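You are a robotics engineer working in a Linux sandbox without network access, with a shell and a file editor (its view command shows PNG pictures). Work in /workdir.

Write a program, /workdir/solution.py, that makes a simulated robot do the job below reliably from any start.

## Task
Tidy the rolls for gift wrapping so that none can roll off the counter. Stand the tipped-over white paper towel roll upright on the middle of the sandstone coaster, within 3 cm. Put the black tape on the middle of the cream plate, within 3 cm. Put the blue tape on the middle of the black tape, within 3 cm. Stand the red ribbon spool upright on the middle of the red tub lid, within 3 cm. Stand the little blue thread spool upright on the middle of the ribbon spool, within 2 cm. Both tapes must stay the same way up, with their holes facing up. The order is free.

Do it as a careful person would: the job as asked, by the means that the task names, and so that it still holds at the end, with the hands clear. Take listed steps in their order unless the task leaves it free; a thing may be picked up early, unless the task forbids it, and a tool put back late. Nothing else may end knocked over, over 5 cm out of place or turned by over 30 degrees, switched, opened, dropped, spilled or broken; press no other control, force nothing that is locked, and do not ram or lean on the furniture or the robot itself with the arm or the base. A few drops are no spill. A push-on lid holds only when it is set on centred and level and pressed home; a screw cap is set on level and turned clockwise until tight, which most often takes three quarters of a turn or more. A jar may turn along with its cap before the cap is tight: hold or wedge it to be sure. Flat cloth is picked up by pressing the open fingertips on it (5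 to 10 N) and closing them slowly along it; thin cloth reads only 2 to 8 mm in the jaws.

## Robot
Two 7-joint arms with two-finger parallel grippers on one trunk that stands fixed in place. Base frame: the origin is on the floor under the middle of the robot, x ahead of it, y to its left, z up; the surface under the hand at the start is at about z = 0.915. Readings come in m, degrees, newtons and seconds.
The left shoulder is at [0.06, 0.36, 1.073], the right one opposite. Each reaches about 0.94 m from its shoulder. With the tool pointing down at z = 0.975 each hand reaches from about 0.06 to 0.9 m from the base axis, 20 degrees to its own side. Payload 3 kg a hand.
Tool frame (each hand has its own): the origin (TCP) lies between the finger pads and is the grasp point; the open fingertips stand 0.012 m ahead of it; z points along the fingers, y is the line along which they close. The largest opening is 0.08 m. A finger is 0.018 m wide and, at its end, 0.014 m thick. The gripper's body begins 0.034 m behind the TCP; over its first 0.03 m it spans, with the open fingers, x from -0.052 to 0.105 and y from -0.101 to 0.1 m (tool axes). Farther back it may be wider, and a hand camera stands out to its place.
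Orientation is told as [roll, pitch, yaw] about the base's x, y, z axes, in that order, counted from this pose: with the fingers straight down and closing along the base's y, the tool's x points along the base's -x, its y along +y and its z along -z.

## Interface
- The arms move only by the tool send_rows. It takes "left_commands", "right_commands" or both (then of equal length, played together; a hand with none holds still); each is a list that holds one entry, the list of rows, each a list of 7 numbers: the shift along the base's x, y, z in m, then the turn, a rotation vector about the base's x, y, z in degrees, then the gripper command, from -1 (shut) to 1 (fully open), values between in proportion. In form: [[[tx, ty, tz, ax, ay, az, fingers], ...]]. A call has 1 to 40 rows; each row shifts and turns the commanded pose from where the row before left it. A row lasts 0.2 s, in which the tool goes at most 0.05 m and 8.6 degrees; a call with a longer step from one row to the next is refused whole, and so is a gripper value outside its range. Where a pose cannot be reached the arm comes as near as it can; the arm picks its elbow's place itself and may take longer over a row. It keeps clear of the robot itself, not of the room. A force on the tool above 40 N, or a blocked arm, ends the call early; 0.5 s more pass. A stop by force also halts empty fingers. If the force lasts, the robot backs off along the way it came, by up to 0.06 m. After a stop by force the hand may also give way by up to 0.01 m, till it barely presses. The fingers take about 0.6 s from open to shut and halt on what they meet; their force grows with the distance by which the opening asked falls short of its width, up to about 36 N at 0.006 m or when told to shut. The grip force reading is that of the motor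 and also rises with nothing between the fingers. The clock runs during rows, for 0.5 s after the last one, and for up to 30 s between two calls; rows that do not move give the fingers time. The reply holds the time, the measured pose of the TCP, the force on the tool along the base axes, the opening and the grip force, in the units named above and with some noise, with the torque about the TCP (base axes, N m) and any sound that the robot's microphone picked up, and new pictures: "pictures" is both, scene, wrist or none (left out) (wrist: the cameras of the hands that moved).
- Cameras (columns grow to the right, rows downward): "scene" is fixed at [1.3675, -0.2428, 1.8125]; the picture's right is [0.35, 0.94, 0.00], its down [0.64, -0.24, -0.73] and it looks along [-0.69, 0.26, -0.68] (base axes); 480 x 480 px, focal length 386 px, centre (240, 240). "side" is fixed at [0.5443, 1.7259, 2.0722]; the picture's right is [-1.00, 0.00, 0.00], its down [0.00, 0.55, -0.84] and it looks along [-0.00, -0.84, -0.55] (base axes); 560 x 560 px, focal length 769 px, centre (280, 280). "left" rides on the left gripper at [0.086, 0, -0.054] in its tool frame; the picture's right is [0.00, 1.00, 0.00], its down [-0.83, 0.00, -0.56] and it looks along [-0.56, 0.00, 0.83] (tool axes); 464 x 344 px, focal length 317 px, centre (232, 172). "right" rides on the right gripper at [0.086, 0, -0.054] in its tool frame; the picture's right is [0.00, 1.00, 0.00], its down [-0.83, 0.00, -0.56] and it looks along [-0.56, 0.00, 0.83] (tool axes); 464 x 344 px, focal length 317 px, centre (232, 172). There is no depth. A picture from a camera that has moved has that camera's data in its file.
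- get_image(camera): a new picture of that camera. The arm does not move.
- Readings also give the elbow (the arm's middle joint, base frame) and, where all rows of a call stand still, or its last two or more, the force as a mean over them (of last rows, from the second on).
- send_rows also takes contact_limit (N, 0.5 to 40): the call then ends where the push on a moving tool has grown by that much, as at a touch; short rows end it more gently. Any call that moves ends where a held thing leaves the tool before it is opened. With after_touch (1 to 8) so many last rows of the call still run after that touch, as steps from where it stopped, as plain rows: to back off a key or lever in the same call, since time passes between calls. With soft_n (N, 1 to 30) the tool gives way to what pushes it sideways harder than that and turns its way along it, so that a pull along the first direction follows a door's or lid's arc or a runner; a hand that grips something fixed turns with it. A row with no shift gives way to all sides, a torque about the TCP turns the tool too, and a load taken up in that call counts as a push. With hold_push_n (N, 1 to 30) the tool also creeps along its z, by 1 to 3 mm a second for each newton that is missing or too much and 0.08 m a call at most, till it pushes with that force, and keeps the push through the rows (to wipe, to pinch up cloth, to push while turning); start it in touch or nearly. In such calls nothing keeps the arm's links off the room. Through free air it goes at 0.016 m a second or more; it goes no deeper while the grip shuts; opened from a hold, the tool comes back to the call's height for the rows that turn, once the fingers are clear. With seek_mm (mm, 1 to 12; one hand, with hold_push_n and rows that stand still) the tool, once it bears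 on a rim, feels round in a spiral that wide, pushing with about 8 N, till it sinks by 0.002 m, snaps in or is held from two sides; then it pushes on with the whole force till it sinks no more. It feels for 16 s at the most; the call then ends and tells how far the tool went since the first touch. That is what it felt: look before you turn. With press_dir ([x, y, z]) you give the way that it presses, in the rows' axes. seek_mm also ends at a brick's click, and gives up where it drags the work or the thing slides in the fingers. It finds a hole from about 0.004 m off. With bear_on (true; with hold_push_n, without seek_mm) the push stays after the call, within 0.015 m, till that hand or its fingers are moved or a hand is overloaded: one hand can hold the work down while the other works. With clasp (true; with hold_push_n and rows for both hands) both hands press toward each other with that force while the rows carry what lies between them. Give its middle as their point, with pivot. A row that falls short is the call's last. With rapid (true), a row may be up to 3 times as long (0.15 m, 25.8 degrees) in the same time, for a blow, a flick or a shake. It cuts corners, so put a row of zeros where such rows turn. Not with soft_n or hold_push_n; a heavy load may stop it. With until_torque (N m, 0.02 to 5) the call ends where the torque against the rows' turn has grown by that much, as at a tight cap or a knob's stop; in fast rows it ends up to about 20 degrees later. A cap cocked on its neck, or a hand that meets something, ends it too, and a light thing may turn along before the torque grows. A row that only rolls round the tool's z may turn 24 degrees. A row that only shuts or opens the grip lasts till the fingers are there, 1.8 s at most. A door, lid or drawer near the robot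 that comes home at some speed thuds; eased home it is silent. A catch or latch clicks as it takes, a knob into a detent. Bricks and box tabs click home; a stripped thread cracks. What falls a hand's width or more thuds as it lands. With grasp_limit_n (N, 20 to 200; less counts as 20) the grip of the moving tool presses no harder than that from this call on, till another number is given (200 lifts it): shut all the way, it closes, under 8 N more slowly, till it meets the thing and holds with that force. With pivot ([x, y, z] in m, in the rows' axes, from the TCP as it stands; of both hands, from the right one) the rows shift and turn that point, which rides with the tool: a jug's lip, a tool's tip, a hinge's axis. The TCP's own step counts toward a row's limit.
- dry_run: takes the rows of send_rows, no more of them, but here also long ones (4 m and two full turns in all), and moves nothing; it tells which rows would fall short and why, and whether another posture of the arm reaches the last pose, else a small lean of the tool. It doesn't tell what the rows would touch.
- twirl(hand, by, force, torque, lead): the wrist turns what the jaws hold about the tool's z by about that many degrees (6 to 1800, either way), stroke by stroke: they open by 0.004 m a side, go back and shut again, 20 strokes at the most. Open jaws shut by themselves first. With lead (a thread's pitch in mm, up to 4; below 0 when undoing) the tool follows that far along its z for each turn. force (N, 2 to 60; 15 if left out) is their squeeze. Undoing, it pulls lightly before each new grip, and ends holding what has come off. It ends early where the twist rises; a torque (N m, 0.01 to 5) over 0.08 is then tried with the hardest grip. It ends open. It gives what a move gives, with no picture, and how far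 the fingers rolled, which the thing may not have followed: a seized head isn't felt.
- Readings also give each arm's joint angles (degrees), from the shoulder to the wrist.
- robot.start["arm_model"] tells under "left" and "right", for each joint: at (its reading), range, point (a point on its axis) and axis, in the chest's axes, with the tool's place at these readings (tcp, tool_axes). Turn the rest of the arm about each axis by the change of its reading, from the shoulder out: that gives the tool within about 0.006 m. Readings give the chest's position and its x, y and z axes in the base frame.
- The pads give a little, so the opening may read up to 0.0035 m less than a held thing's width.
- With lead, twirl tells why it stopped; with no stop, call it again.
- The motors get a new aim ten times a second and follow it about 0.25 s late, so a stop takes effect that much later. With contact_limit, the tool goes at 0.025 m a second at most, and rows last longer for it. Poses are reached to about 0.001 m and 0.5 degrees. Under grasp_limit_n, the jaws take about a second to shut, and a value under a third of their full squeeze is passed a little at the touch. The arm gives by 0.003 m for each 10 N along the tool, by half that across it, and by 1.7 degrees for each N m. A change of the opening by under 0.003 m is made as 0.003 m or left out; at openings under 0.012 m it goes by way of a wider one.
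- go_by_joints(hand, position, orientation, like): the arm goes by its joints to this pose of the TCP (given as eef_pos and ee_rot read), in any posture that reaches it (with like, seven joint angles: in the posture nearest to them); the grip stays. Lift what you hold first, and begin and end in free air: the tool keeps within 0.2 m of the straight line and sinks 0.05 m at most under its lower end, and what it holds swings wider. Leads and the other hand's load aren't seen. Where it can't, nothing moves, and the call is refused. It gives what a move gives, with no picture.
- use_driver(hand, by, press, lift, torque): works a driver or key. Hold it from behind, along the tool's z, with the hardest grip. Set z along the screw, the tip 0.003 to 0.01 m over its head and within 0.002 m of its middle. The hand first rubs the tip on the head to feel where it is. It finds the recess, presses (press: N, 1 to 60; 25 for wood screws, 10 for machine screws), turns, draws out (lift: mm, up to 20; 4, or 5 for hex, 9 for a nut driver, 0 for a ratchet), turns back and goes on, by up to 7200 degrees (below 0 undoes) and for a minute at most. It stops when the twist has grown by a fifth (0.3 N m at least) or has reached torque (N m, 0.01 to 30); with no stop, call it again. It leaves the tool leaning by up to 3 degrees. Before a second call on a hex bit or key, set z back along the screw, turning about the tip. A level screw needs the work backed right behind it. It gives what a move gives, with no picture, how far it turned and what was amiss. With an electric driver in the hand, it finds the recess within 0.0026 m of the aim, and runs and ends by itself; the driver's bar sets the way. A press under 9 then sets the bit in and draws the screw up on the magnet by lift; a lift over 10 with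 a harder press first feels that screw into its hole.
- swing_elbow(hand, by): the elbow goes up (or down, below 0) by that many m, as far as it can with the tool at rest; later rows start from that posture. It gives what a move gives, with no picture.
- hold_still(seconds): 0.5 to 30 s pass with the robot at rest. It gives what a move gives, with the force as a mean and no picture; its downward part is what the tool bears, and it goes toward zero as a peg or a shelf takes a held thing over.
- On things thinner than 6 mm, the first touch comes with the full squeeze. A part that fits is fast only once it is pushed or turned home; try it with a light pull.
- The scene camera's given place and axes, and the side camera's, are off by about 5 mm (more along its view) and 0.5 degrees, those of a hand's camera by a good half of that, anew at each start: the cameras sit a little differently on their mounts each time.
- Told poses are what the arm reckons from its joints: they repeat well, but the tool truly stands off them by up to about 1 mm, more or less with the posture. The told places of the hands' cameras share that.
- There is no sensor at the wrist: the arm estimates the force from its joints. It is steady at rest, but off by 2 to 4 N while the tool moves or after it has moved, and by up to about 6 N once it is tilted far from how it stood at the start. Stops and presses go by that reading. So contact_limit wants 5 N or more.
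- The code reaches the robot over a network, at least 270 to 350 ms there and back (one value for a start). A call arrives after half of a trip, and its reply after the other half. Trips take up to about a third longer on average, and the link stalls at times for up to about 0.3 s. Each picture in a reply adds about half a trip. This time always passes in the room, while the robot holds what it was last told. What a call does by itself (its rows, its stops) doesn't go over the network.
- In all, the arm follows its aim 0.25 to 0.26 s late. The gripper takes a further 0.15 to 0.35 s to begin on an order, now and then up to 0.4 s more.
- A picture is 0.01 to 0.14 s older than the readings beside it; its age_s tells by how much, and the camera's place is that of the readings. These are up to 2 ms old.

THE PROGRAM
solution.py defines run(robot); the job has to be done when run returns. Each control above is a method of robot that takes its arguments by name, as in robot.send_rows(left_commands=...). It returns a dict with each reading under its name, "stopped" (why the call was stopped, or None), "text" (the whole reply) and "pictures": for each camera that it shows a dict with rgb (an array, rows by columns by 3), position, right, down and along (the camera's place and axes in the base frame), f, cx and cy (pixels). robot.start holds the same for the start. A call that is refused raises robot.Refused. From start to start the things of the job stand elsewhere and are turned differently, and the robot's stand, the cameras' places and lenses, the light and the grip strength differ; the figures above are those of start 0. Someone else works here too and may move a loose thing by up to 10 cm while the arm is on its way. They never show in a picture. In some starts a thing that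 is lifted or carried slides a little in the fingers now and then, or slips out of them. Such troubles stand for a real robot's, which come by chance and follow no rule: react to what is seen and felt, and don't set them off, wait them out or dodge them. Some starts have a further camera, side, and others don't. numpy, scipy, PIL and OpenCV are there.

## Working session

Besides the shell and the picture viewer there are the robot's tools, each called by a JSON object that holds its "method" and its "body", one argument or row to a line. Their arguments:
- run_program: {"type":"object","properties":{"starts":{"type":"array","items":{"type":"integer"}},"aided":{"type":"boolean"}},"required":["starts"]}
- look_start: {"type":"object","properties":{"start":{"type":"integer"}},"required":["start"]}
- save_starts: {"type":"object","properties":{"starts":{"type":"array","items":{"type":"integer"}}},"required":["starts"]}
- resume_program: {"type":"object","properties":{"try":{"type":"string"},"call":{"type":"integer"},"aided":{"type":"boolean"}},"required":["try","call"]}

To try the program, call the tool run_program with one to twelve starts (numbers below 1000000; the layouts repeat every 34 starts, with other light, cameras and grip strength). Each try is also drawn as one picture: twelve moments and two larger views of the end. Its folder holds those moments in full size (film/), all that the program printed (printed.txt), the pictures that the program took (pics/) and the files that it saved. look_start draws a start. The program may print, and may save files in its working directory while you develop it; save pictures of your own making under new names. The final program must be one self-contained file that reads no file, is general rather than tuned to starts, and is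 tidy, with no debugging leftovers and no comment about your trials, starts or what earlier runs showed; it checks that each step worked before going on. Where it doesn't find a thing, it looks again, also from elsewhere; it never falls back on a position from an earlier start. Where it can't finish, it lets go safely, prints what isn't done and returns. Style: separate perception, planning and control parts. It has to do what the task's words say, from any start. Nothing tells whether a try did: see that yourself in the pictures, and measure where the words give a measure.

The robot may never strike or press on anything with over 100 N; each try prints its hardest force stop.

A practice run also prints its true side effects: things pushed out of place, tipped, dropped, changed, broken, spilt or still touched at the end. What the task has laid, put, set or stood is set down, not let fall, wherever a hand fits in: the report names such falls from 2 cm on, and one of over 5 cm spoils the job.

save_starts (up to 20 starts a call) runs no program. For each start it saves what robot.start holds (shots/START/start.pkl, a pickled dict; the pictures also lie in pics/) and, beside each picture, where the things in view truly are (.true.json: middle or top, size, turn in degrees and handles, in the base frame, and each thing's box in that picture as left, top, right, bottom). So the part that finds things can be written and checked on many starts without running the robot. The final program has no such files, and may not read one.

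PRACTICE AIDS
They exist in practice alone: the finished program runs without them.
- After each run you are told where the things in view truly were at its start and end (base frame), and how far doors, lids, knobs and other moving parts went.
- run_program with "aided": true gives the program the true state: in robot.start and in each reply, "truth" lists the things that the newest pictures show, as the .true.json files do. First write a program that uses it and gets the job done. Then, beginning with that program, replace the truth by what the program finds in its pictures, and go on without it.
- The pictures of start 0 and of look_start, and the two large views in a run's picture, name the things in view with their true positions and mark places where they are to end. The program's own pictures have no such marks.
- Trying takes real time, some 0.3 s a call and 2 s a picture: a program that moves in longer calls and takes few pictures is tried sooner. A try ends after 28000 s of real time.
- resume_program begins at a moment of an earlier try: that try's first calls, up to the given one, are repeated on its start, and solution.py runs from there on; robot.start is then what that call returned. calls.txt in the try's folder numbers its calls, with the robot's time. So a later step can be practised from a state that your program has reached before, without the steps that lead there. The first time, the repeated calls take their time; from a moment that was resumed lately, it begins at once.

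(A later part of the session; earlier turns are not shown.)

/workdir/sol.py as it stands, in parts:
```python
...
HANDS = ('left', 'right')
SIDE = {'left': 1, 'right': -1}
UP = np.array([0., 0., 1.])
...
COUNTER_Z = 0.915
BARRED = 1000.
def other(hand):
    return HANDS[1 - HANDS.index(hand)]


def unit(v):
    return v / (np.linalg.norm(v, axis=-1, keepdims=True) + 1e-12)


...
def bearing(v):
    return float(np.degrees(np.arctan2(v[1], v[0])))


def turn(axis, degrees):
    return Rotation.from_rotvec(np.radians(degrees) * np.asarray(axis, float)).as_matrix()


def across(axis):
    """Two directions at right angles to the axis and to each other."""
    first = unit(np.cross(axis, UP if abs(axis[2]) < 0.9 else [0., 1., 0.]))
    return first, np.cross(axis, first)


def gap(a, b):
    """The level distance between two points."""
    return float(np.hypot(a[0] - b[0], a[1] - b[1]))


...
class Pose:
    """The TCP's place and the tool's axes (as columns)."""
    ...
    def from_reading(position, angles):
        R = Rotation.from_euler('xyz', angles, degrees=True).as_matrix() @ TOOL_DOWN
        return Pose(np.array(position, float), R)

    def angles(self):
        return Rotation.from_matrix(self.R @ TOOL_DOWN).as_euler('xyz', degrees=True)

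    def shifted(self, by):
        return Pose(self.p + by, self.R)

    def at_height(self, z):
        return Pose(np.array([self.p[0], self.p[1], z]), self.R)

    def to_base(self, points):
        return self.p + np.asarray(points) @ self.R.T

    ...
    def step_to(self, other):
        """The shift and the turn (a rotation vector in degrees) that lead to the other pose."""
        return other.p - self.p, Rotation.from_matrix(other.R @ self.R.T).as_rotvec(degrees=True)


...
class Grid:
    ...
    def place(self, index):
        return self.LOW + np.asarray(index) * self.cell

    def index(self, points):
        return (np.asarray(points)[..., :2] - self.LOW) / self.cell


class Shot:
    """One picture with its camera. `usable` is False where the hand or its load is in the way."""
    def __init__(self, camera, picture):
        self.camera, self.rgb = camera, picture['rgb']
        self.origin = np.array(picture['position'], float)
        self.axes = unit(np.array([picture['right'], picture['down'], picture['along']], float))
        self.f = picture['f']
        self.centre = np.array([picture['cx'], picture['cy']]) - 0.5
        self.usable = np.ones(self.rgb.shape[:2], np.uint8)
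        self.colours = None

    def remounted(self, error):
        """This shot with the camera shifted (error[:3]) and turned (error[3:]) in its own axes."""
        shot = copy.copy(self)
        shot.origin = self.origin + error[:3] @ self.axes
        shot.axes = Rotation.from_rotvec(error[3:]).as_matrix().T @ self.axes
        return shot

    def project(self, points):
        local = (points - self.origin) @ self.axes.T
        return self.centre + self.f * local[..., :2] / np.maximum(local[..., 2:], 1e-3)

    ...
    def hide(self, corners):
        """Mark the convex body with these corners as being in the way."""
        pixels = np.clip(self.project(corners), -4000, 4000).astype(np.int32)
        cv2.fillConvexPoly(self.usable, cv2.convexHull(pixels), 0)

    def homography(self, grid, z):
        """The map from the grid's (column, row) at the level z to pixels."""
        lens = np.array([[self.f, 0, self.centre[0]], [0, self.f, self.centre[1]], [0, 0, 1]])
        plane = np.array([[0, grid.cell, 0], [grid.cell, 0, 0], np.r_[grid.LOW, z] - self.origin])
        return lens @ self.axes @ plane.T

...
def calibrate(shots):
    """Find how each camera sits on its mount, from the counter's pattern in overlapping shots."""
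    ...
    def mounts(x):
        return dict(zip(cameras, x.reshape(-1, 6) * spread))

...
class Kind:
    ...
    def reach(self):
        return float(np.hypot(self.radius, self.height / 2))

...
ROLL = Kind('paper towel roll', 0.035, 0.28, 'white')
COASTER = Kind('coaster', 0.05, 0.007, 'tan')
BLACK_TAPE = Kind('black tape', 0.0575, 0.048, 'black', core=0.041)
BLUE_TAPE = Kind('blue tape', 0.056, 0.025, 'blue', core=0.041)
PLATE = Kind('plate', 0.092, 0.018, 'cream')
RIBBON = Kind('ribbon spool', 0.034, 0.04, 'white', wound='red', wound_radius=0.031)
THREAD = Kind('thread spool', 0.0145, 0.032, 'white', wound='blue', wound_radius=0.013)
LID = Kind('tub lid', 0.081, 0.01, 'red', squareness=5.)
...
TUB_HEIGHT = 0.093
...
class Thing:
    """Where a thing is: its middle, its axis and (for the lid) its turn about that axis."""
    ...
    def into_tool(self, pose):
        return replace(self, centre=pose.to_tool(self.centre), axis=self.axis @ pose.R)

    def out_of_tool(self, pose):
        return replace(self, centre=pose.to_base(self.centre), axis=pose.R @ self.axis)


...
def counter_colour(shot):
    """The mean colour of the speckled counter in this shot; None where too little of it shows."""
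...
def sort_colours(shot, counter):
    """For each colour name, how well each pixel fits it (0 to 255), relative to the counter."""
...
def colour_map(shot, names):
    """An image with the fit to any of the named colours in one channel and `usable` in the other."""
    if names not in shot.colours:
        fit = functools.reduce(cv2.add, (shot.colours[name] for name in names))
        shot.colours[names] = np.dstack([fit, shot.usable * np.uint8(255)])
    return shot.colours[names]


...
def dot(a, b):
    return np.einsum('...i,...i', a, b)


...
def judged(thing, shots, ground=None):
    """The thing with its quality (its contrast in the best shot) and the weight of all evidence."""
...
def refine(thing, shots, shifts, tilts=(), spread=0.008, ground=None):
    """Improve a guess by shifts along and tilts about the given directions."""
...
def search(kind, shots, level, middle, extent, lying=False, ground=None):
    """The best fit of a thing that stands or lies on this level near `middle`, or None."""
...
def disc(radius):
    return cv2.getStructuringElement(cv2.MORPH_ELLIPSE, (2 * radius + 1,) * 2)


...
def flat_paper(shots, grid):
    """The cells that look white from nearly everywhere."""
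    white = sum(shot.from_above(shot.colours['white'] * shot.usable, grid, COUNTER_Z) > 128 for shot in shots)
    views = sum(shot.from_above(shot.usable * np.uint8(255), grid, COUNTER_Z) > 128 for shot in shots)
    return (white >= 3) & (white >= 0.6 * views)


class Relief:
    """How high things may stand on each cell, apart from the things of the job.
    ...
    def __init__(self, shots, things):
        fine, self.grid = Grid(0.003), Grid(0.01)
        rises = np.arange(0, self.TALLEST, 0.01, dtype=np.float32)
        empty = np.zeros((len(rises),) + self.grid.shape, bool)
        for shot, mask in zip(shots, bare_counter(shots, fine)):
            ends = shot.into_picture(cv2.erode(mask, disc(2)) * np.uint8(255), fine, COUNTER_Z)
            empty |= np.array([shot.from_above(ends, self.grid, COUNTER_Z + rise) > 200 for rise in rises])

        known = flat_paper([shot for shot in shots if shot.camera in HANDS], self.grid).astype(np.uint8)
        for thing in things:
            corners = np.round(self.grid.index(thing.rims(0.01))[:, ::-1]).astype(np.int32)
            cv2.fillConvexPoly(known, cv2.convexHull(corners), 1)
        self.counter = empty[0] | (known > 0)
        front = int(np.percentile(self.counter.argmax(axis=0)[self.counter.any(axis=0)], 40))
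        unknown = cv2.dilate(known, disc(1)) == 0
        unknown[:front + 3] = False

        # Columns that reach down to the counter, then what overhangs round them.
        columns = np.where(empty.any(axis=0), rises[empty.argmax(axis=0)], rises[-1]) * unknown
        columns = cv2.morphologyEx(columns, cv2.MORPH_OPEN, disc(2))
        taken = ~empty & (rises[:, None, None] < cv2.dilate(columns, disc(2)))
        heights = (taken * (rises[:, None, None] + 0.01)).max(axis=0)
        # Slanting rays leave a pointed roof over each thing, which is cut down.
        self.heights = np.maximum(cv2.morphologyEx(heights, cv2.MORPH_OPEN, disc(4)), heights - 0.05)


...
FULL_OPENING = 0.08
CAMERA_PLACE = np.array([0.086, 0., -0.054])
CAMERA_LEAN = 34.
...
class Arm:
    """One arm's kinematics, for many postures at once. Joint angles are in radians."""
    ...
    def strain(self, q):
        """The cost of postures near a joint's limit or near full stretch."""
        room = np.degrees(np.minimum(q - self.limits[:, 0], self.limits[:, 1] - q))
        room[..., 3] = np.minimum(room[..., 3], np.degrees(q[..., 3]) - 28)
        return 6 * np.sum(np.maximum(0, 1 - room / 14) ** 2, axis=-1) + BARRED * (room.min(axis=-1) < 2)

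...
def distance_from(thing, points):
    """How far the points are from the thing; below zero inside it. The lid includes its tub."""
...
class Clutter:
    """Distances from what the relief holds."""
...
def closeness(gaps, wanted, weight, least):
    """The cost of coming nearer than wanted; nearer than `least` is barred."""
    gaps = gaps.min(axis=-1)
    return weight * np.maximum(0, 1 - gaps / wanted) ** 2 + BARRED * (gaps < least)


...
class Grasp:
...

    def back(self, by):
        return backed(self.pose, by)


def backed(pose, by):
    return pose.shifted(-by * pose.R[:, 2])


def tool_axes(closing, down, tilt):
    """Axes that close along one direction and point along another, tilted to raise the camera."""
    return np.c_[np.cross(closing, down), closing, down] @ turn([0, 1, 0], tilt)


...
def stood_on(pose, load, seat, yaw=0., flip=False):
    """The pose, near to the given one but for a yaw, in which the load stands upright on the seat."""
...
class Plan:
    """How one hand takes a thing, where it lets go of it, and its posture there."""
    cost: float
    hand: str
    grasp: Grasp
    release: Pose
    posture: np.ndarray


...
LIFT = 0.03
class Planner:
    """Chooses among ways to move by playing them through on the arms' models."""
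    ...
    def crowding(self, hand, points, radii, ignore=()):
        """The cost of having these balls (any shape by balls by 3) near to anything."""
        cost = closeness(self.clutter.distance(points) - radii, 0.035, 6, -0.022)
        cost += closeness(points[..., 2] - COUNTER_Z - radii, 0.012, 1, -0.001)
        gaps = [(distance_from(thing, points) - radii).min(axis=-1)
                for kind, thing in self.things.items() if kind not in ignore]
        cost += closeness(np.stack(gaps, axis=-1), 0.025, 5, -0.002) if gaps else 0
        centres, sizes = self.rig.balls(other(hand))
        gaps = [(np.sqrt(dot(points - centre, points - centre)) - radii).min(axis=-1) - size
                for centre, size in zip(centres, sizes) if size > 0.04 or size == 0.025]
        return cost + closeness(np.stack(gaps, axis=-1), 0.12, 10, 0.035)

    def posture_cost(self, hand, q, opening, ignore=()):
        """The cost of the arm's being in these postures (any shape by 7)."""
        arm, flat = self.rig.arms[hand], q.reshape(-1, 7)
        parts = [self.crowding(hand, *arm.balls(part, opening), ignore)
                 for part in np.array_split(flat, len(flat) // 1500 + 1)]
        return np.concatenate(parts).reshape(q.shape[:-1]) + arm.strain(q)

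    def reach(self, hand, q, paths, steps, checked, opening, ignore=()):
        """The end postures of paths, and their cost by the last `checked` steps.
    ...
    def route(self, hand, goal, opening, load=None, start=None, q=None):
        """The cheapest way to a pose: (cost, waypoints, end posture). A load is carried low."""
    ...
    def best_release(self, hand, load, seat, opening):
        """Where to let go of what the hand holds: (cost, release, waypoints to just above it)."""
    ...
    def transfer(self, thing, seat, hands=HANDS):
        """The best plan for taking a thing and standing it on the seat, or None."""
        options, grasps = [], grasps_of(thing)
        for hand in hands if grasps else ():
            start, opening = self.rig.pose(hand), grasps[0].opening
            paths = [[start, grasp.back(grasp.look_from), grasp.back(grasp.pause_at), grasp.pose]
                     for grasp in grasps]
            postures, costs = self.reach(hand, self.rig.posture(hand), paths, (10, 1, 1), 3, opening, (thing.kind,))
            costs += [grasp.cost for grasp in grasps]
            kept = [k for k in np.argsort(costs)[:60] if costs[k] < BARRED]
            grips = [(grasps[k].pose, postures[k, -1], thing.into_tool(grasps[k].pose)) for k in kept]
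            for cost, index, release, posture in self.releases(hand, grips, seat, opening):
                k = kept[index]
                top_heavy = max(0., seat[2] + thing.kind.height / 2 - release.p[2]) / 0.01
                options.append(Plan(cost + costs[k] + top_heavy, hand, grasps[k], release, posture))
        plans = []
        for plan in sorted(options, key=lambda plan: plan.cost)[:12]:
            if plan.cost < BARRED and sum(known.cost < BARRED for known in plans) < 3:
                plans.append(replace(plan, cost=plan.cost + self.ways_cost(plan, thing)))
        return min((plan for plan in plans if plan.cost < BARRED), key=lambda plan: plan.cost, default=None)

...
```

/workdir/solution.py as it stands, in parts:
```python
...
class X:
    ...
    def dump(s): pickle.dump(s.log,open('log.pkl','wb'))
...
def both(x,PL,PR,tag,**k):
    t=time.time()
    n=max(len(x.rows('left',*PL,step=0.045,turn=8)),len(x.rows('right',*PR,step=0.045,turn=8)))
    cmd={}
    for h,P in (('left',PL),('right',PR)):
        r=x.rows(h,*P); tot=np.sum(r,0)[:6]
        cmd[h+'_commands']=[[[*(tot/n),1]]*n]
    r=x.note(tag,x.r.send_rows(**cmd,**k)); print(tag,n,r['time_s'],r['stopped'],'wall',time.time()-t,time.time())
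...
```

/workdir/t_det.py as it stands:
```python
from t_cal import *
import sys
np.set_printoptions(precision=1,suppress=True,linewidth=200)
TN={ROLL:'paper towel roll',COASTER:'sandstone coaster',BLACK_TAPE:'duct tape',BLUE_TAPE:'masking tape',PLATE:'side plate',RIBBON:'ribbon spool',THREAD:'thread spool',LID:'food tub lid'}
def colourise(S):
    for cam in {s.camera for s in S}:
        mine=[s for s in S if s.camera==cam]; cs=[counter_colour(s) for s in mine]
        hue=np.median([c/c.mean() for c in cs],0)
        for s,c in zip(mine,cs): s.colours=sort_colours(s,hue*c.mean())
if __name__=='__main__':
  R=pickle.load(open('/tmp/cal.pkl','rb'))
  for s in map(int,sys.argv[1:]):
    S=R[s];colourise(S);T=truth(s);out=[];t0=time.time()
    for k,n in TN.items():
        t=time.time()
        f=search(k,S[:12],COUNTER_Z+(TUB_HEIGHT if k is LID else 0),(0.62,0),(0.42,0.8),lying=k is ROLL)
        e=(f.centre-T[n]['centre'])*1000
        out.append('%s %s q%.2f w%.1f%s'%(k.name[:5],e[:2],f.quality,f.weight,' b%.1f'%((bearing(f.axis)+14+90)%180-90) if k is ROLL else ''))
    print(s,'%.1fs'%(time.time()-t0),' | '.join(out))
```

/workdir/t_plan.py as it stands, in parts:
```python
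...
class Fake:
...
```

```bash
cd /workdir && python - <<'E'
s=open('src/d_relief.py').read()
old=s[s.index("        known = flat_paper("):s.index("        unknown[:front + 3]")]
new='''        known = np.zeros(self.grid.shape, np.uint8)
        for thing in things:
            corners = np.round(self.grid.index(thing.rims(0.01))[:, ::-1]).astype(np.int32)
            cv2.fillConvexPoly(known, cv2.convexHull(corners), 1)
        paper = flat_paper([shot for shot in shots if shot.camera in HANDS], self.grid)
        self.counter = (empty[0] | (known > 0)) & ~paper
        front = int(np.percentile(self.counter.argmax(axis=0)[self.counter.any(axis=0)], 40))
        unknown = cv2.dilate(known | paper, disc(1)) == 0
'''
s=s.replace(old,new)
open('src/d_relief.py','w').write(s)

s=open('src/f_plan.py').read()
old=s[s.index("        centres, sizes = self.rig.balls(other(hand))"):s.index("    def posture_cost")]
s=s.replace(old,"        return cost + near_arm(points, radii, *self.rig.balls(other(hand)))\n\n")
s=s.replace('''    def back(self, by):
        return backed(self.pose, by)
''','''    def back(self, by):
        return backed(self.pose, by)

    def following(self, before, after):
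        """The same grasp on a thing that has shifted or, lying, has turned a little."""
        angle = (bearing(after.axis) - bearing(before.axis) + 90) % 180 - 90 if before.lean > 55 else 0.
        spin = turn(UP, angle)
        return replace(self, pose=Pose(after.centre + spin @ (self.pose.p - before.centre), spin @ self.pose.R))
''')
s+='''
    def viewpoint(self, hand, target, postures=(), seen_from=()):
        """A pose from which this hand's camera sees the target, or None.

        It keeps clear of the other arm's given postures, and of places that were tried before.
        """
        poses = []
        for x, y, z in itertools.product(np.arange(0.28, 0.9, 0.12), np.arange(-0.16, 0.72, 0.12), (1.36, 1.48)):
            eye = np.array([x, SIDE[hand] * y, z])
            ray = unit(target.centre - eye)
            for roll in range(0, 360, 60):
                R = tool_axes(turn(ray, roll) @ unit(np.cross(UP, ray) + [0, 1e-6, 0]), ray, CAMERA_LEAN)
                if R[2, 2] < -0.75 and np.linalg.norm(target.centre - eye) < 0.9:
                    poses.append(Pose(eye - R @ CAMERA_PLACE, R))
        if not poses:
            return None
        start, partner = self.rig.pose(hand), self.rig.arms[other(hand)]
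        ends, cost = self.reach(hand, self.rig.posture(hand), [[start, pose] for pose in poses], (10,), 1, FULL_OPENING)
        eyes = np.array([pose.to_base(CAMERA_PLACE) for pose in poses])
        rims = target.rims(count=6)
        sight = rims + np.linspace(0.12, 0.9, 16)[:, None, None] * (eyes[:, None, None] - rims)
        hidden = self.clutter.distance(sight) < -0.01
        for q in list(postures) or [self.rig.posture(other(hand))]:
            (centres,), sizes = partner.balls(q[None], FULL_OPENING)
            cost += near_arm(*self.rig.arms[hand].balls(ends[:, 0], FULL_OPENING), centres, sizes)
        for centre, size in zip(centres, sizes):
            hidden |= dot(sight - centre, sight - centre) < size ** 2
        distances = np.linalg.norm(eyes - target.centre, axis=1)
        slants = np.linalg.norm((eyes - target.centre)[:, :2], axis=1) / distances
        cost += 25 * hidden.any(axis=1).mean(axis=1) + 15 * distances + 20 * np.maximum(0, 0.35 - slants)
        for origin in seen_from:
            cost += 80 * np.maximum(0, 0.3 - np.linalg.norm(eyes - origin, axis=1))
        return next((poses[k] for k in np.argsort(cost)[:4]
                     if cost[k] < BARRED and self.route(hand, poses[k], FULL_OPENING)[0] < BARRED), None)

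    def free_spots(self, kind, near):
        """A few places on the open counter where a thing can be stood for a while, best first."""
        relief = self.clutter.relief
        inland = ndimage.distance_transform_edt(ndimage.binary_closing(relief.counter)) * relief.grid.cell
        spots = relief.grid.place(np.argwhere(inland > kind.radius + 0.02))
        spots = np.c_[spots, np.full(len(spots), COUNTER_Z)]
        gaps = [distance_from(thing, spots + 0.02 * UP) for thing in self.things.values() if thing.kind is not kind]
        room = np.min(gaps + [self.clutter.distance(spots + 0.02 * UP) - 0.03], axis=0) - kind.radius
        cost = (np.linalg.norm(spots - near, axis=1) + 4 * np.maximum(0, 0.08 - room)
                + 2 * np.maximum(0, spots[:, 0] - 0.65) + BARRED * (room < 0.02))
        chosen = []
        while len(chosen) < 3 and len(cost) and cost.min() < BARRED:
            chosen.append(spots[np.argmin(cost)])
            cost[np.linalg.norm(spots - chosen[-1], axis=1) < 0.12] = BARRED
        return chosen
'''
open('src/f_plan.py','w').write(s)
s=open('src/e_arm.py').read()
s+='''

def near_arm(points, radii, centres, sizes):
    """The cost of having balls near to those of the other arm."""
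    gaps = [(np.sqrt(dot(points - centre, points - centre)) - radii).min(axis=-1) - size
            for centre, size in zip(centres, sizes) if size >= 0.025]
    return closeness(np.stack(gaps, axis=-1), 0.12, 10, 0.03)
'''
open('src/e_arm.py','w').write(s)
s=open('src/b_camera.py').read()
s=s.replace('''    def homography(self''','''    def hide_balls(self, centres, radii):
        depths = (centres - self.origin) @ self.axes[2]
        for centre, radius, depth in zip(centres, radii, depths):
            if depth > 2 * radius:
                cv2.circle(self.usable, self.project(centre).astype(int).tolist(), int(self.f * radius / depth), 0, -1)

    def without(self, bodies):
        """This shot with more convex bodies in the way."""
        shot = copy.copy(self)
        shot.usable, shot.maps = self.usable.copy(), {}
        for corners in bodies:
            if np.any((corners - self.origin) @ self.axes[2] > 0.01):
                shot.hide(corners)
        return shot

    def homography(self''').replace("        self.colours = None\n","        self.colours, self.maps = None, {}\n")
open('src/b_camera.py','w').write(s)
s=open('src/c_things.py').read()
s=s.replace("if names not in shot.colours:","if names not in shot.maps:").replace("shot.colours[names] = np","shot.maps[names] = np").replace("return shot.colours[names]","return shot.maps[names]")
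open('src/c_things.py','w').write(s)
E
cat > src/g_rig.py <<'E'


# ======================================================================================
# Control: moving the arms and the jaws
# ======================================================================================

class Setback(Exception):
    """A step did not work out; the job looks again and starts the step anew."""


class Rig:
    """The robot, with its last readings and what each hand holds (in its tool frame)."""
    FREE, LADEN, CAREFUL = (0.04, 7.), (0.026, 5.5), (0.015, 3.)

    def __init__(self, robot):
        self.robot, self.reading = robot, robot.start
        chest = np.array(robot.start['chest position']), np.array(robot.start['chest axes'])
        self.arms = {hand: Arm(robot.start['arm_model'][hand], *chest) for hand in HANDS}
        self.jaws = dict.fromkeys(HANDS, FULL_OPENING)
        self.loads = dict.fromkeys(HANDS)

    def pose(self, hand):
        return Pose.from_reading(self.reading[f'{hand}_eef_pos'], self.reading[f'{hand}_ee_rot'])

    def posture(self, hand):
        return np.radians(self.reading[f'{hand}_joint angles'])

    def opening(self, hand):
        return self.reading[f'{hand}_grip_width']

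    def balls(self, hand):
        (centres,), radii = self.arms[hand].balls(self.posture(hand)[None], self.opening(hand))
        return centres, radii

    def row(self, hand, shift=(0, 0, 0), swing=(0, 0, 0)):
        return [float(value) for value in (*shift, *swing, 2 * self.jaws[hand] / FULL_OPENING - 1)]

    def rows(self, hand, waypoints, pace, least=0):
        rows = []
        for a, b in zip([self.pose(hand)] + waypoints, waypoints):
            shift, swing = a.step_to(b)
            need = max(np.linalg.norm(shift) / pace[0], np.linalg.norm(swing) / pace[1])
            count = max(least, int(np.ceil(need)) if need > 0.01 else 0)
            rows += [self.row(hand, shift / count, swing / count) for _ in range(count)]
        return rows

    def send(self, commands, **options):
        """Play rows for one hand or both. Returns why they were stopped, or None."""
        for first in range(0, max(map(len, commands.values())), 40):
            self.reading = self.robot.send_rows(
                **{f'{hand}_commands': [rows[first:first + 40]] for hand, rows in commands.items()}, **options)
            if self.reading['stopped']:
                return self.reading['stopped']
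        return None

    def move(self, hand, waypoints, pace=None):
        """Move through free air, and make sure of having arrived with the load still in hand."""
        pace = pace or (self.LADEN if self.loads[hand] else self.FREE)
        stopped = self.send({hand: self.rows(hand, waypoints, pace)})
        self.check_load(hand)
        shift, swing = self.pose(hand).step_to(waypoints[-1])
        if stopped or np.linalg.norm(shift) > 0.015 or np.linalg.norm(swing) > 6:
            raise Setback(f'the {hand} hand did not arrive ({stopped or "out of reach"})')

    def move_both(self, goals):
        count = max(len(self.rows(hand, [goal], self.FREE)) for hand, goal in goals.items())
        return self.send({hand: self.rows(hand, [goal], self.FREE, count) for hand, goal in goals.items()})

    def feel(self, hand, goal, force):
        """Move gently to the goal or to a touch. Returns whether it was a touch."""
        stopped = self.send({hand: self.rows(hand, [goal], (0.004, 2.))}, contact_limit=force)
        self.check_load(hand)
        return bool(stopped)

    def set_jaws(self, hand, opening):
        self.jaws[hand] = opening
        self.send({hand: [self.row(hand)]})

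    def holds(self, hand, kind):
        width = kind.radius - kind.core + 0.003 if kind.core else 2 * (kind.wound_radius or kind.radius)
        return -0.3 * width - 0.002 < self.opening(hand) - width < 0.007

    def check_load(self, hand):
        load = self.loads[hand]
        if load and ('left the tool' in str(self.reading['stopped']) or not self.holds(hand, load.kind)):
            raise Setback(f'the {load.kind.name} slipped')

    def raise_elbow(self, hand):
        try:
            self.reading = self.robot.swing_elbow(hand=hand, by=0.3)
        except self.robot.Refused:
            pass
E
cat > src/d_sight.py <<'E'


# ======================================================================================
# Perception: taking pictures and keeping track of the things
# ======================================================================================

GOOD_FIT = 0.45
BASES = (PLATE, COASTER, LID, BLACK_TAPE, BLUE_TAPE, RIBBON)
MOVABLE = (BLACK_TAPE, BLUE_TAPE, RIBBON, THREAD, ROLL)


class Cameras:
    """Takes shots that are corrected for each camera's mount and colour cast."""

    def __init__(self, rig):
        self.rig = rig
        self.fixed = [name for name in rig.reading['pictures'] if name not in HANDS]
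        self.mounts, self.counter = {}, {}

    def raw(self, camera):
        shot = Shot(camera, self.rig.robot.get_image(camera=camera)['pictures'][camera])
        for hand in HANDS:
            if hand != camera:
                shot.hide_balls(*self.rig.balls(hand))
                continue
            for side in (-1, 1):
                shot.hide(self.rig.pose(hand).to_base(
                    [[x, side * (self.rig.opening(hand) / 2 + y), z] for x in (-0.012, 0.012) for y, z in FINGER_OUTLINE]))
        return shot

    def corrected(self, shot):
        shot = shot.remounted(self.mounts[shot.camera])
        usual, now = self.counter[shot.camera], counter_colour(shot)
        shot.colours = sort_colours(shot, usual if now is None else usual * now.mean() / usual.mean())
        return shot

    def take(self, cameras):
        return [self.corrected(self.raw(camera)) for camera in cameras]

    def calibrated(self, shots):
        """Learn the mounts and colour casts from these raw shots, and return them corrected."""
        self.mounts = calibrate(shots)
        for camera in self.mounts:
            mine = [shot for shot in shots if shot.camera == camera]
            colours = [colour for colour in map(counter_colour, mine) if colour is not None]
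            self.counter[camera] = np.median(colours or [mine[0].rgb.mean(axis=(0, 1))], axis=0)
        return [self.corrected(shot) for shot in shots]


FINGER_OUTLINE = ((-0.002, 0.014), (0.017, 0.014), (-0.002, -0.008), (0.005, -0.034), (0.03, -0.034), (0.03, -0.018))


def rests_on(thing, base):
    return (gap(thing.centre, base.centre) < base.kind.radius
            and abs(thing.centre[2] - thing.half_height - base.seat[2]) < 0.012)


class Scene:
    """Where the things that are not in a hand were last seen."""

    def __init__(self, rig):
        self.rig, self.things = rig, {}

    def clear_view(self, shots, kind):
        """The shots without what is held, and without the things that stand on this one."""
        bodies = [load.out_of_tool(self.rig.pose(hand)).rims(0.004)
                  for hand, load in self.rig.loads.items() if load]
        if kind in self.things:
            below = self.things[kind]
            bodies += [thing.rims(0.002) for thing in self.things.values()
                       if gap(thing.centre, below.centre) < kind.radius and thing.centre[2] > below.seat[2]]
        return [shot.without(bodies) for shot in shots]

    def ground(self, thing):
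        return next((base.kind.colour for base in self.things.values()
                     if base.kind is not thing.kind and rests_on(thing, base)), None)

    def candidates(self, kind, shots, middle, extent):
        """The best fit on the counter and on each thing there, both standing and lying."""
        if kind not in MOVABLE:
            return [search(kind, shots, COUNTER_Z + TUB_HEIGHT * (kind is LID), middle, extent)]
        bases = [base for base in self.things.values() if base.kind in BASES and base.kind is not kind
                 and base.lean < 20 and np.all(np.abs(base.centre - middle)[:2] < np.add(extent, base.kind.radius))]
        fits = []
        for lying in (False,) if kind.core else (False, True):
            fit = search(kind, shots, COUNTER_Z, middle, extent, lying)
            if fit and not any(gap(fit.centre, base.centre) < base.kind.radius - 0.01 and not lying
                               and not (base.kind.core and kind is THREAD) for base in bases):
                fits.append(fit)
            for base in bases:
                fit = search(kind, shots, base.seat[2], base.centre, base.kind.radius, lying, base.kind.colour)
                if fit and rests_on(fit, base):
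                    fits.append(fit)
        return fits

    def find(self, kind, shots, middle, extent):
        """Search a region for a thing in any posture. Returns it, or None."""
        shots = self.clear_view(shots, kind)
        fits = [fit for fit in self.candidates(kind, shots, np.r_[middle[:2], 0], extent)
                if fit and fit.quality > GOOD_FIT]
        if not fits:
            return None
        best = max(fits, key=lambda fit: fit.weight)
        self.things[kind] = best
        return best

    def track(self, kind, shots):
        """Look for a thing where it was, or slid from there. Returns it, or None."""
        known, shots = self.things[kind], self.clear_view(shots, kind)
        ground, lying = self.ground(known), known.lean > 55
        ends_show = any(np.all(np.abs(shot.project(known.centre + end * kind.height / 2 * known.axis) - shot.centre)
                               < shot.centre - 20) for shot in shots for end in (-1, 1))
        shifts = [unit(np.cross(known.axis, UP))] if lying and not ends_show else np.eye(3)[:2]
        best = refine(known, shots, shifts, [UP] * lying, 0.005, ground)
        slid = search(kind, shots, known.centre[2] - known.half_height, known.centre, 0.13, lying, ground)
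        if slid and slid.weight > 1.25 * best.weight + 0.03:
            best = slid
        if best.quality < GOOD_FIT:
            return None
        self.things[kind] = best
        return best

    def look_closely(self, kind, shots):
        """Fit a thing's height and lean too, in case it has come to rest aslant on something."""
        known, shots = self.things[kind], self.clear_view(shots, kind)
        ground = self.ground(known)
        known = judged(known, shots, ground)
        free = refine(known, shots, np.eye(3), across(known.axis), 0.01, ground)
        if free.weight > 1.2 * known.weight + 0.05:
            self.things[kind] = free

    def in_hand(self, hand, shots):
        """The load as it sits in the jaws now, in case it has slid or turned between them."""
        pose, load = self.rig.pose(hand), self.rig.loads[hand]
        fit = load.out_of_tool(pose)
        for spread in (0.02, 0.006):
            fit = refine(fit, shots, [fit.axis, unit(np.cross(fit.axis, pose.R[:, 1]))], [pose.R[:, 1]], spread)
        return fit.into_tool(pose) if fit.quality > GOOD_FIT else None
E
cat > src/h_job.py <<'E'


# ======================================================================================
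# The job
# ======================================================================================

@dataclass(frozen=True)
class Step:
    kind: Kind
    base: Kind
    tolerance: float

    def __str__(self):
        return f'the {self.kind.name} upright on the middle of the {self.base.name}'


STEPS = (Step(BLACK_TAPE, PLATE, 0.03), Step(BLUE_TAPE, BLACK_TAPE, 0.03), Step(RIBBON, LID, 0.03),
         Step(THREAD, RIBBON, 0.02), Step(ROLL, COASTER, 0.03))
ATTEMPTS = 7

# Poses (x, y, z, pitch, yaw) of the left hand; the right hand takes their mirror images.
SURVEY = ((0.44, 0.21, 1.40, 20, -10), (0.43, 0.58, 1.40, 20, 0), (0.58, 0.64, 1.36, 15, -65),
          (0.78, 0.58, 1.35, 28, -140), (0.80, 0.28, 1.37, 28, -170), (0.60, 0.42, 1.36, 10, -110),
          (0.56, 0.22, 1.36, 5, -30))
REST = (0.40, 0.52, 1.36, 10, 0)
COUNTER_MIDDLE, COUNTER_EXTENT = np.array([0.62, 0., COUNTER_Z]), (0.42, 0.8)


def mirrored(hand, x, y, z, pitch, yaw):
    return Pose.from_reading([x, SIDE[hand] * y, z], [0, pitch, SIDE[hand] * yaw])


class Job:
    def __init__(self, robot):
        self.rig = Rig(robot)
        self.cameras, self.scene = Cameras(self.rig), Scene(self.rig)
        self.things = self.scene.things
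        self.planner = None
        self.lost = set()

    # ---- Looking -----------------------------------------------------------------------

    def sweep(self, take):
        """Shots of the whole counter, taken with both hands well above everything on it."""
        self.rig.move_both({hand: self.rig.pose(hand).at_height(1.35) for hand in HANDS})
        shots = []
        for pose in SURVEY:
            self.rig.move_both({hand: mirrored(hand, *pose) for hand in HANDS})
            shots += [take(hand) for hand in HANDS]
        self.rig.move_both({hand: mirrored(hand, *REST) for hand in HANDS})
        for hand in HANDS:
            self.rig.raise_elbow(hand)
        return shots + [take(camera) for camera in self.cameras.fixed]

    def survey(self):
        shots = self.cameras.calibrated(self.sweep(self.cameras.raw))
        from_hands = [shot for shot in shots if shot.camera in HANDS]
        for kind in (PLATE, COASTER, LID) + MOVABLE:
            if not self.scene.find(kind, from_hands, COUNTER_MIDDLE, COUNTER_EXTENT):
                self.lost.add(kind)
        self.planner = Planner(self.rig, Clutter(Relief(shots, self.things.values())), self.things)

    def look_at(self, target, hands=HANDS, seen_from=()):
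        """A shot of the target by the nearer of these hands, in a list; empty if neither can."""
        for hand in sorted(hands, key=lambda hand: -SIDE[hand] * target.centre[1]):
            pose = self.planner.viewpoint(hand, target, seen_from=seen_from)
            if pose:
                self.go(hand, pose)
                return self.cameras.take([hand])
        return []

    def find_again(self, kind, near=None):
        """Look for a thing from several sides of where it should be, and then everywhere."""
        self.things.pop(kind, None)
        if near:
            spot = Thing(kind, np.r_[near.centre[:2], COUNTER_Z + 0.03])
            shots = []
            for extent in (None, 0.16, 0.32):
                shots += self.look_at(spot, seen_from=[shot.origin for shot in shots])
                if extent and self.scene.find(kind, shots, spot.centre, extent):
                    self.scene.look_closely(kind, shots)
                    return
        self.rest()
        shots = self.sweep(lambda camera: self.cameras.take([camera])[0])
        if not self.scene.find(kind, shots, COUNTER_MIDDLE, COUNTER_EXTENT):
            raise Setback(f'the {kind.name} is nowhere to be seen')
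        self.scene.look_closely(kind, shots)

    def sight(self, kind, cameras):
        """Where a thing is now. If it has moved, it is followed for as long as it still does."""
        for _ in range(8):
            before = self.things[kind]
            seen = self.scene.track(kind, self.cameras.take(cameras))
            if not seen:
                self.lost.add(kind)
                raise Setback(f'the {kind.name} is not where it was')
            if gap(seen.centre, before.centre) < 0.005:
                break
        return seen

    # ---- Moving ------------------------------------------------------------------------

    def go(self, hand, pose):
        cost, waypoints, _ = self.planner.route(hand, pose, FULL_OPENING)
        if cost > BARRED:
            raise Setback(f'the {hand} hand has no clear way')
        self.rig.move(hand, waypoints)

    def rest(self, hands=HANDS):
        for hand in hands:
            pose = mirrored(hand, *REST)
            if np.linalg.norm(self.rig.pose(hand).p - pose.p) > 0.02:
                self.rig.move(hand, self.planner.route(hand, pose, FULL_OPENING)[1])
                self.rig.raise_elbow(hand)

    def pick(self, hand, kind, grasp):
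        rig, planned = self.rig, self.things[kind]
        rig.jaws[hand] = grasp.opening
        self.go(hand, grasp.back(grasp.look_from))
        for distance in (grasp.pause_at, None):
            seen = self.sight(kind, [hand])
            aimed = grasp.following(planned, seen)
            shift, swing = grasp.pose.step_to(aimed.pose)
            if np.linalg.norm(shift) > 0.015 or np.linalg.norm(swing) > 8:
                rig.move(hand, [grasp.back(grasp.look_from)])
                raise Setback(f'the {kind.name} has moved')
            rig.move(hand, [aimed.back(distance or grasp.pause_at - 0.008)], rig.CAREFUL)
        blocked = rig.feel(hand, aimed.pose, 8) and np.linalg.norm(rig.pose(hand).p - aimed.pose.p) > 0.005
        if not blocked:
            rig.set_jaws(hand, 0.)
        if blocked or not rig.holds(hand, kind):
            rig.set_jaws(hand, grasp.opening)
            rig.move(hand, [aimed.back(grasp.look_from)], rig.CAREFUL)
            self.lost.add(kind)
            raise Setback(f'the jaws did not get hold of the {kind.name}')
        rig.loads[hand] = self.things.pop(kind).into_tool(rig.pose(hand))
        rig.move(hand, [rig.pose(hand).shifted(UP * LIFT)], rig.CAREFUL)

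    def carry(self, hand, seat):
        """Bring the load upright to just above the seat. Returns False if there is no way."""
        cost, _, waypoints = self.planner.best_release(hand, self.rig.loads[hand], seat, FULL_OPENING)
        if cost < BARRED:
            self.rig.move(hand, waypoints)
        return cost < BARRED

    def hover(self, hand, seat, height):
        pose = stood_on(self.rig.pose(hand), self.rig.loads[hand], seat)
        self.rig.move(hand, [pose.shifted(UP * height)], self.rig.CAREFUL)

    def straighten(self, hand, seat):
        """The roll falls over if it is let go aslant, so its lean in the jaws is measured."""
        for _ in range(3):
            load = self.scene.in_hand(hand, self.cameras.take([*HANDS, *self.cameras.fixed]))
            if not load:
                return
            self.rig.loads[hand] = load
            upright = load.out_of_tool(self.rig.pose(hand)).lean < 2.5
            self.hover(hand, seat, LIFT)
            if upright:
                return

    def line_up(self, hand, base):
        """Bring the load close over the middle of the base, wherever that is by then."""
        for _ in range(4):
            seat = self.things[base].seat
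            if not self.carry(hand, seat):
                raise Setback(f'the {base.name} cannot be reached with this grasp')
            if self.rig.loads[hand].kind is ROLL:
                self.straighten(hand, seat)
            for height, cameras in ((0.015, [*HANDS, *self.cameras.fixed]), (None, HANDS)):
                now = self.sight(base, cameras).seat
                if gap(now, seat) > 0.015:
                    self.hover(hand, seat, LIFT)
                    break
                if not height:
                    return now
                self.hover(hand, now, height)
        raise Setback(f'the {base.name} keeps moving')

    def set_down(self, hand, seat):
        """Lower the load until it is felt to stand, let go and draw back."""
        rig, kind = self.rig, self.rig.loads[hand].kind
        down = stood_on(rig.pose(hand), rig.loads[hand], seat)
        touched = False
        for _ in range(3):
            before = rig.pose(hand).p[2]
            touched = rig.feel(hand, down.shifted(-UP * 0.016), 6)
            height = rig.pose(hand).p[2]
            if not touched or height < down.p[2] + 0.003 or before - height < 0.003:
                break
        if not touched:
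            rig.move(hand, [down.shifted(UP * LIFT)], rig.CAREFUL)
            raise Setback(f'nothing was felt under the {kind.name}')
        self.let_go(hand)
        self.things[kind] = Thing(kind, seat + UP * kind.height / 2)
        rig.move(hand, [backed(rig.pose(hand), 0.06)], rig.CAREFUL)
        self.withdraw(hand, 0.06)

    def let_go(self, hand):
        kind, self.rig.loads[hand] = self.rig.loads[hand].kind, None
        self.rig.set_jaws(hand, 0.05 if kind.core else min(FULL_OPENING, 2 * kind.radius + 0.03))

    def withdraw(self, hand, by):
        """Draw an empty hand back by about this much, along the tool or upward."""
        pose = self.rig.pose(hand)
        goals = [backed(pose, by), backed(pose, by / 2).shifted(UP * by), pose.shifted(UP * by)]
        costs = self.planner.reach(hand, self.rig.posture(hand), [[pose, goal] for goal in goals],
                                   (2,), 2, self.rig.opening(hand))[1]
        self.rig.move(hand, [goals[np.argmin(costs + [0, 2, 4])]], self.rig.LADEN)

    def put_aside(self, hand):
        """Stand the load on the open counter, or failing that lower it where it is."""
        rig = self.rig
        held = rig.loads[hand].out_of_tool(rig.pose(hand))
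        for spot in self.planner.free_spots(held.kind, held.centre):
            if self.carry(hand, spot):
                if held.kind is ROLL:
                    self.straighten(hand, spot)
                return self.set_down(hand, spot)
        rig.feel(hand, rig.pose(hand).shifted(UP * (COUNTER_Z - 0.01 - held.centre[2] + held.half_height)), 6)
        self.abandon(hand)

    def abandon(self, hand):
        """Open a hand whose load has slipped, or has been lowered just anywhere."""
        held = self.rig.loads[hand].out_of_tool(self.rig.pose(hand))
        self.let_go(hand)
        self.withdraw(hand, 0.08)
        self.things[held.kind] = held
        self.lost.add(held.kind)

    # ---- Deciding ----------------------------------------------------------------------

    def done(self, step):
        thing, base = self.things.get(step.kind), self.things.get(step.base)
        return bool(thing and base and not self.lost & {step.kind, step.base} and thing.lean < 10
                    and rests_on(thing, base) and gap(thing.centre, base.centre) < 0.7 * step.tolerance)

    def in_the_way(self, step):
        """A thing that has to go first, because it lies on the one to be moved or on its place."""
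        thing, goal = self.things[step.kind], Thing(step.kind, self.things[step.base].seat + UP * step.kind.height / 2)
        others = [self.things[kind] for kind in MOVABLE if kind in self.things and kind not in (step.kind, step.base)]
        blocking = [another for another in others if rests_on(another, thing) or (
            another.centre[2] > goal.centre[2] - step.kind.height / 2 and distance_from(goal, another.rims()).min() < 0)]
        return max(blocking, key=lambda another: another.centre[2], default=None)

    def move_aside(self, thing, toward):
        for spot in self.planner.free_spots(thing.kind, toward):
            plan = self.planner.transfer(thing, spot)
            if plan:
                self.pick(plan.hand, thing.kind, plan.grasp)
                return self.put_aside(plan.hand) if not self.carry(plan.hand, spot) else self.set_down(plan.hand, spot)
        raise Setback(f'there is no way to move the {thing.kind.name}')

    def attempt(self, step):
        for kind in (step.base, step.kind):
            if kind in self.lost:
                self.find_again(kind, self.things.get(kind))
                self.lost.discard(kind)
        if self.done(step):
            return
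        thing, base = self.things[step.kind], self.things[step.base]
        self.rest()
        blocker = self.in_the_way(step)
        if blocker:
            return self.move_aside(blocker, blocker.centre)
        plan = self.planner.transfer(thing, base.seat)
        if not plan:
            return self.move_aside(thing, (thing.centre + base.centre) / 2)
        hand, watcher = plan.hand, other(plan.hand)
        view = self.planner.viewpoint(watcher, base, plan.postures)
        if view:
            self.go(watcher, view)
        self.pick(hand, step.kind, plan.grasp)
        self.set_down(hand, self.line_up(hand, step.base))
        self.sight(step.kind, HANDS)

    def recover(self):
        """After a setback, leave no hand holding anything."""
        for hand in HANDS:
            try:
                if self.rig.loads[hand]:
                    self.rig.check_load(hand)
                    self.put_aside(hand)
            except Setback:
                if self.rig.loads[hand]:
                    self.abandon(hand)

    def inspect(self):
        """Look at each finished pile once more."""
        for steps in (STEPS[4:], STEPS[2:4], STEPS[:2]):
            steps = [step for step in steps if self.done(step)]
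            if not steps:
                continue
            shots = self.look_at(self.things[steps[0].kind]) + self.cameras.take(self.cameras.fixed)
            for kind in [step.kind for step in reversed(steps)] + [steps[0].base]:
                covered = kind is BLACK_TAPE and len(steps) > 1
                if not covered and not self.scene.track(kind, shots):
                    self.lost.add(kind)

    def next_step(self, tries):
        """The first step that is not done, unless it or one that it builds on was given up."""
        for step in STEPS:
            founded = all(self.done(earlier) for earlier in STEPS if earlier.kind is step.base)
            if not self.done(step) and founded and tries[step] < ATTEMPTS:
                return step
        return None

    def work(self):
        self.survey()
        tries, inspected = dict.fromkeys(STEPS, 0), False
        while (step := self.next_step(tries)) or not inspected:
            inspected = step is None
            try:
                if step:
                    tries[step] += 1
                    self.attempt(step)
                else:
                    self.rest()
                    self.inspect()
            except (Setback, self.rig.robot.Refused) as setback:
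                print(f'{self.rig.reading["time_s"]:.0f} s: {setback}')
                self.recover()
        self.rest()


def run(robot):
    job = Job(robot)
    try:
        job.work()
    except (Setback, robot.Refused) as setback:
        print(f'Stopping: {setback}')
    for step in STEPS:
        print(f'{"Done" if job.done(step) else "NOT done"}: {step}')
E
python - <<'E'
s=open('/workdir/src/f_plan.py').read()
s=s.replace('''where it lets go of it, and its posture there."""''','''where it lets go of it, and its postures at both."""''').replace("    posture: np.ndarray\n","    postures: tuple\n")
s=s.replace("hand, grasps[k], release, posture))","hand, grasps[k], release, (postures[k, 0], posture)))")
open('/workdir/src/f_plan.py','w').write(s)
E
cat > dev.py <<'E'


# ---- development logging ----
import pickle as _pk, time as _time, traceback as _tb, resource as _rs
_LOG=[]; _F=open('log.txt','w',buffering=1)
_TN={ROLL:'paper towel roll',COASTER:'sandstone coaster',BLACK_TAPE:'duct tape',BLUE_TAPE:'masking tape',PLATE:'side plate',RIBBON:'ribbon spool',THREAD:'thread spool',LID:'food tub lid'}
_TRUE={}; _NOW=[0.]
np.set_printoptions(precision=1,suppress=True,linewidth=220)
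def _say(*a): print('%6.1f'%_NOW[0],*a,file=_F)
class _Robot:
    def __init__(s,r): s._r=r; s.start=r.start; s.Refused=r.Refused; s.n=0; s.note('start',{},r.start)
    def note(s,name,k,r):
        _NOW[0]=r.get('time_s',_NOW[0])
        tr=r.get('truth'); tr=tr['things'] if isinstance(tr,dict) else tr
        for t in tr or []: _TRUE[t['name']]=t
        q=dict(r); q.pop('text',None)
        q['pictures']={c:dict(p,rgb=cv2.imencode('.jpg',p['rgb'][...,::-1],[1,96])[1]) for c,p in r.get('pictures',{}).items()}
        with open('log.pkl','ab') as f: _pk.dump((s.n,name,k,q),f)
    def __getattr__(s,name):
        def call(**k):
            s.n+=1
            try: r=getattr(s._r,name)(**k)
            except s.Refused as e: _say('  #%d REFUSED'%s.n,name,e); raise
            s.note(name,k,r)
            if name!='get_image':
                hs=[h for h in HANDS if h+'_commands' in k] or [k.get('hand')]
                h=hs[0]
                _say('  #%d'%s.n,name[:5],''.join(x[0] for x in hs),len(k.get(h+'_commands',[[]])[0]),np.array(r[h+'_eef_pos'])*1000,np.array(r[h+'_ee_rot']),'q',np.round(r[h+'_joint angles']).astype(int).tolist(),'F',np.array(r[h+'_force']),'w %.1f/%.0f'%(r[h+'_grip_width']*1000,r[h+'_grasp_force']),r['stopped'] or '')
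            return r
        return call
def _d(x):
    if isinstance(x,Kind): return x.name
    if isinstance(x,Step): return x.kind.name
    if isinstance(x,Thing):
        t=_TRUE.get(_TN[x.kind]); e=' err%s tilt%s'%((x.centre-t['centre'])*1000,t.get('tilt')) if t else ''
        return '<%s %s lean%.0f b%.0f q%.2f w%.2f%s>'%(x.kind.name,x.centre*1000,x.lean,bearing(x.axis),x.quality,x.weight,e)
    if isinstance(x,Plan): return '<plan %.0f %s g%s%s r%s%s q%s>'%(x.cost,x.hand,x.grasp.pose.p*1000,x.grasp.pose.angles(),x.release.p*1000,x.release.angles(),np.degrees(x.postures[1]).round())
    if isinstance(x,Pose): return '<%s%s>'%(x.p*1000,x.angles())
    if isinstance(x,Shot): return x.camera
    if isinstance(x,(list,tuple)): return '['+' '.join(_d(y) for y in x[:4])+']'
    if isinstance(x,np.ndarray): return str(np.degrees(x).round()) if x.shape==(7,) else str(x*1000)
    if isinstance(x,float): return '%.3f'%x
    return str(x)[:30] if isinstance(x,(str,bool,int,type(None))) else ''
def _wrap(cls,name,pre=False):
    f=getattr(cls,name)
    def g(self,*a,**k):
        if pre: _say(name,*map(_d,a))
        t=_time.process_time()
        try: r=f(self,*a,**k)
        except Setback as e: _say('SETBACK in',name,e); raise
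        if not pre: _say(' ',name,*[_d(x) for x in a[:2]],'->',_d(r),'%.1fs'%(_time.process_time()-t))
        return r
    setattr(cls,name,g)
for _n in ('attempt','pick','line_up','set_down','put_aside','abandon','find_again','inspect','move_aside','straighten'): _wrap(Job,_n,True)
for _n in ('find','track','in_hand','look_closely'): _wrap(Scene,_n)
for _n in ('transfer','best_release','viewpoint'): _wrap(Planner,_n)
_run=run
def run(robot):
    try: _run(_Robot(robot))
    except Exception: _say(_tb.format_exc()); raise
    finally: _say('end; MB',_rs.getrusage(0).ru_maxrss//1024,'cpu',_time.process_time())
E
cat > build.sh <<'E'
cat src/[a-z]_*.py > sol.py
if [ "$1" = dev ]; then cat sol.py dev.py > solution.py; fi
if [ "$1" = final ]; then cp sol.py solution.py; fi
E
sh build.sh dev; python -c "import sol"; wc sol.py; python -m pyflakes sol.py 2>&1 | head
```

```text
 1587  8902 77117 sol.py
python3.13: No module named pyflakes
```

```bash
cd /workdir && wc src/*; grep -c '^$' sol.py; python - <<'E'
from t_plan import *
rig=Fake(load(1))
for h in HANDS:
    for p in SURVEY+(REST,):
        q,m=rig.go(h,[mirrored(h,*p)]); print(h,p,np.degrees(q[-1]),'%.4f'%m.max(),'%.1f'%rig.arms[h].strain(q).max(),rig.pose(h).to_base(CAMERA_PLACE)*100)
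E
```

```text
   88   315  2622 src/a_common.py
  150   837  7182 src/b_camera.py
  303  1892 14889 src/c_things.py
   69   413  3632 src/d_relief.py
  138   747  6693 src/d_sight.py
  123   807  6414 src/e_arm.py
  291  2022 16337 src/f_plan.py
   92   426  4183 src/g_rig.py
  333  1443 15165 src/h_job.py
 1587  8902 77117 total
268
left (0.44, 0.21, 1.4, 20, -10) [ 10.  -0.   9.  66.   4. 134.  12.] 0.0000 0.0 [ 38.  22. 148.]
left (0.43, 0.58, 1.4, 20, 0) [-10.   2. -16.  63. -11. 132. -32.] 0.0000 0.0 [ 37.  58. 148.]
left (0.58, 0.64, 1.36, 15, -65) [-14.  16. -12.  54. -12. 109. -94.] 0.0000 0.0 [ 55.  70. 143.]
left (0.78, 0.58, 1.35, 28, -140) [ -14.   40.   -0.   26.  -12.   88. -156.] 0.0016 1007.8 [ 82.  61. 144.]
left (0.8, 0.28, 1.37, 28, -170) [   7.   39.    4.   24.  -11.   90. -163.] 0.0028 1038.2 [ 85.  29. 146.]
left (0.6, 0.42, 1.36, 10, -110) [  -0.   55.    2.  -22.  -19.  143. -124.] 0.0002 1127.1 [ 63.  49. 143.]
left (0.56, 0.22, 1.36, 5, -30) [ 20.  50.  15. -15. -23. 149. -19.] 0.0000 1126.2 [ 49.  26. 142.]
left (0.4, 0.52, 1.36, 10, 0) [-16.  56.   1. -40. -32. 173. -47.] 0.0000 1209.5 [ 32.  52. 143.]
right (0.44, 0.21, 1.4, 20, -10) [ 12.  -0.   7.  66.   4. 134.  12.] 0.0000 0.0 [ 38. -22. 148.]
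right (0.43, 0.58, 1.4, 20, 0) [ -9.   2. -17.  63. -11. 132. -32.] 0.0000 0.0 [ 37. -58. 148.]
right (0.58, 0.64, 1.36, 15, -65) [-13.  17. -13.  54. -12. 109. -95.] 0.0000 0.0 [ 55. -70. 143.]
right (0.78, 0.58, 1.35, 28, -140) [ -13.   40.   -2.   26.  -11.   88. -156.] 0.0016 1007.8 [ 82. -61. 144.]
right (0.8, 0.28, 1.37, 28, -170) [   8.   39.    2.   24.  -10.   90. -163.] 0.0027 1038.2 [ 85. -29. 146.]
right (0.6, 0.42, 1.36, 10, -110) [  -0.   55.    1.  -22.  -17.  143. -124.] 0.0002 1127.1 [ 63. -49. 143.]
right (0.56, 0.22, 1.36, 5, -30) [ 20.  50.  14. -15. -22. 149. -19.] 0.0000 1126.2 [ 49. -26. 142.]
right (0.4, 0.52, 1.36, 10, 0) [-17.  56.   1. -40. -30. 173. -46.] 0.0000 1209.9 [ 32. -52. 143.]
```

```bash
cd /workdir && python - <<'E'
s=open('src/h_job.py').read()
old=s[s.index("SURVEY = "):s.index("REST = ")]
s=s.replace(old,"""SURVEY = ((0.44, 0.21, 1.40, 20, -10), (0.43, 0.58, 1.40, 20, 0), (0.58, 0.64, 1.36, 15, -65),
          (0.77, 0.58, 1.34, 38, -145), (0.79, 0.28, 1.35, 38, -172), (0.60, 0.42, 1.36, 10, -110),
          (0.56, 0.22, 1.36, 5, -30))
""")
open('src/h_job.py','w').write(s)
E
sh build.sh dev; python - <<'E'
from t_plan import *
rig=Fake(load(1))
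for h in HANDS[:1]:
    for p in SURVEY+(REST,):
        q,m=rig.go(h,[mirrored(h,*p)]); print(h,p,np.degrees(q[-1]),'%.4f'%m.max(),'%.1f'%rig.arms[h].strain(q).max(),rig.pose(h).to_base(CAMERA_PLACE)*100)
E
```

```text
left (0.44, 0.21, 1.4, 20, -10) [ 10.  -0.   9.  66.   4. 134.  12.] 0.0000 0.0 [ 38.  22. 148.]
left (0.43, 0.58, 1.4, 20, 0) [-10.   2. -16.  63. -11. 132. -32.] 0.0000 0.0 [ 37.  58. 148.]
left (0.58, 0.64, 1.36, 15, -65) [-14.  16. -12.  54. -12. 109. -94.] 0.0000 0.0 [ 55.  70. 143.]
left (0.77, 0.58, 1.34, 38, -145) [ -14.   17.   -1.   70.  -14.   58. -156.] 0.0000 0.0 [ 80.  60. 144.]
left (0.79, 0.28, 1.35, 38, -172) [  -0.   15.   11.   71.  -16.   58. -159.] 0.0000 0.0 [ 82.  28. 145.]
left (0.6, 0.42, 1.36, 10, -110) [  -5.    1.    2.   76.   -9.   99. -114.] 0.0000 0.0 [ 63.  49. 143.]
left (0.56, 0.22, 1.36, 5, -30) [  6.   4.  11.  68.  -2. 112. -14.] 0.0000 0.0 [ 49.  26. 142.]
left (0.4, 0.52, 1.36, 10, 0) [-10. -20.  -9.  94.  -7. 115. -21.] 0.0000 0.0 [ 32.  52. 143.]
```

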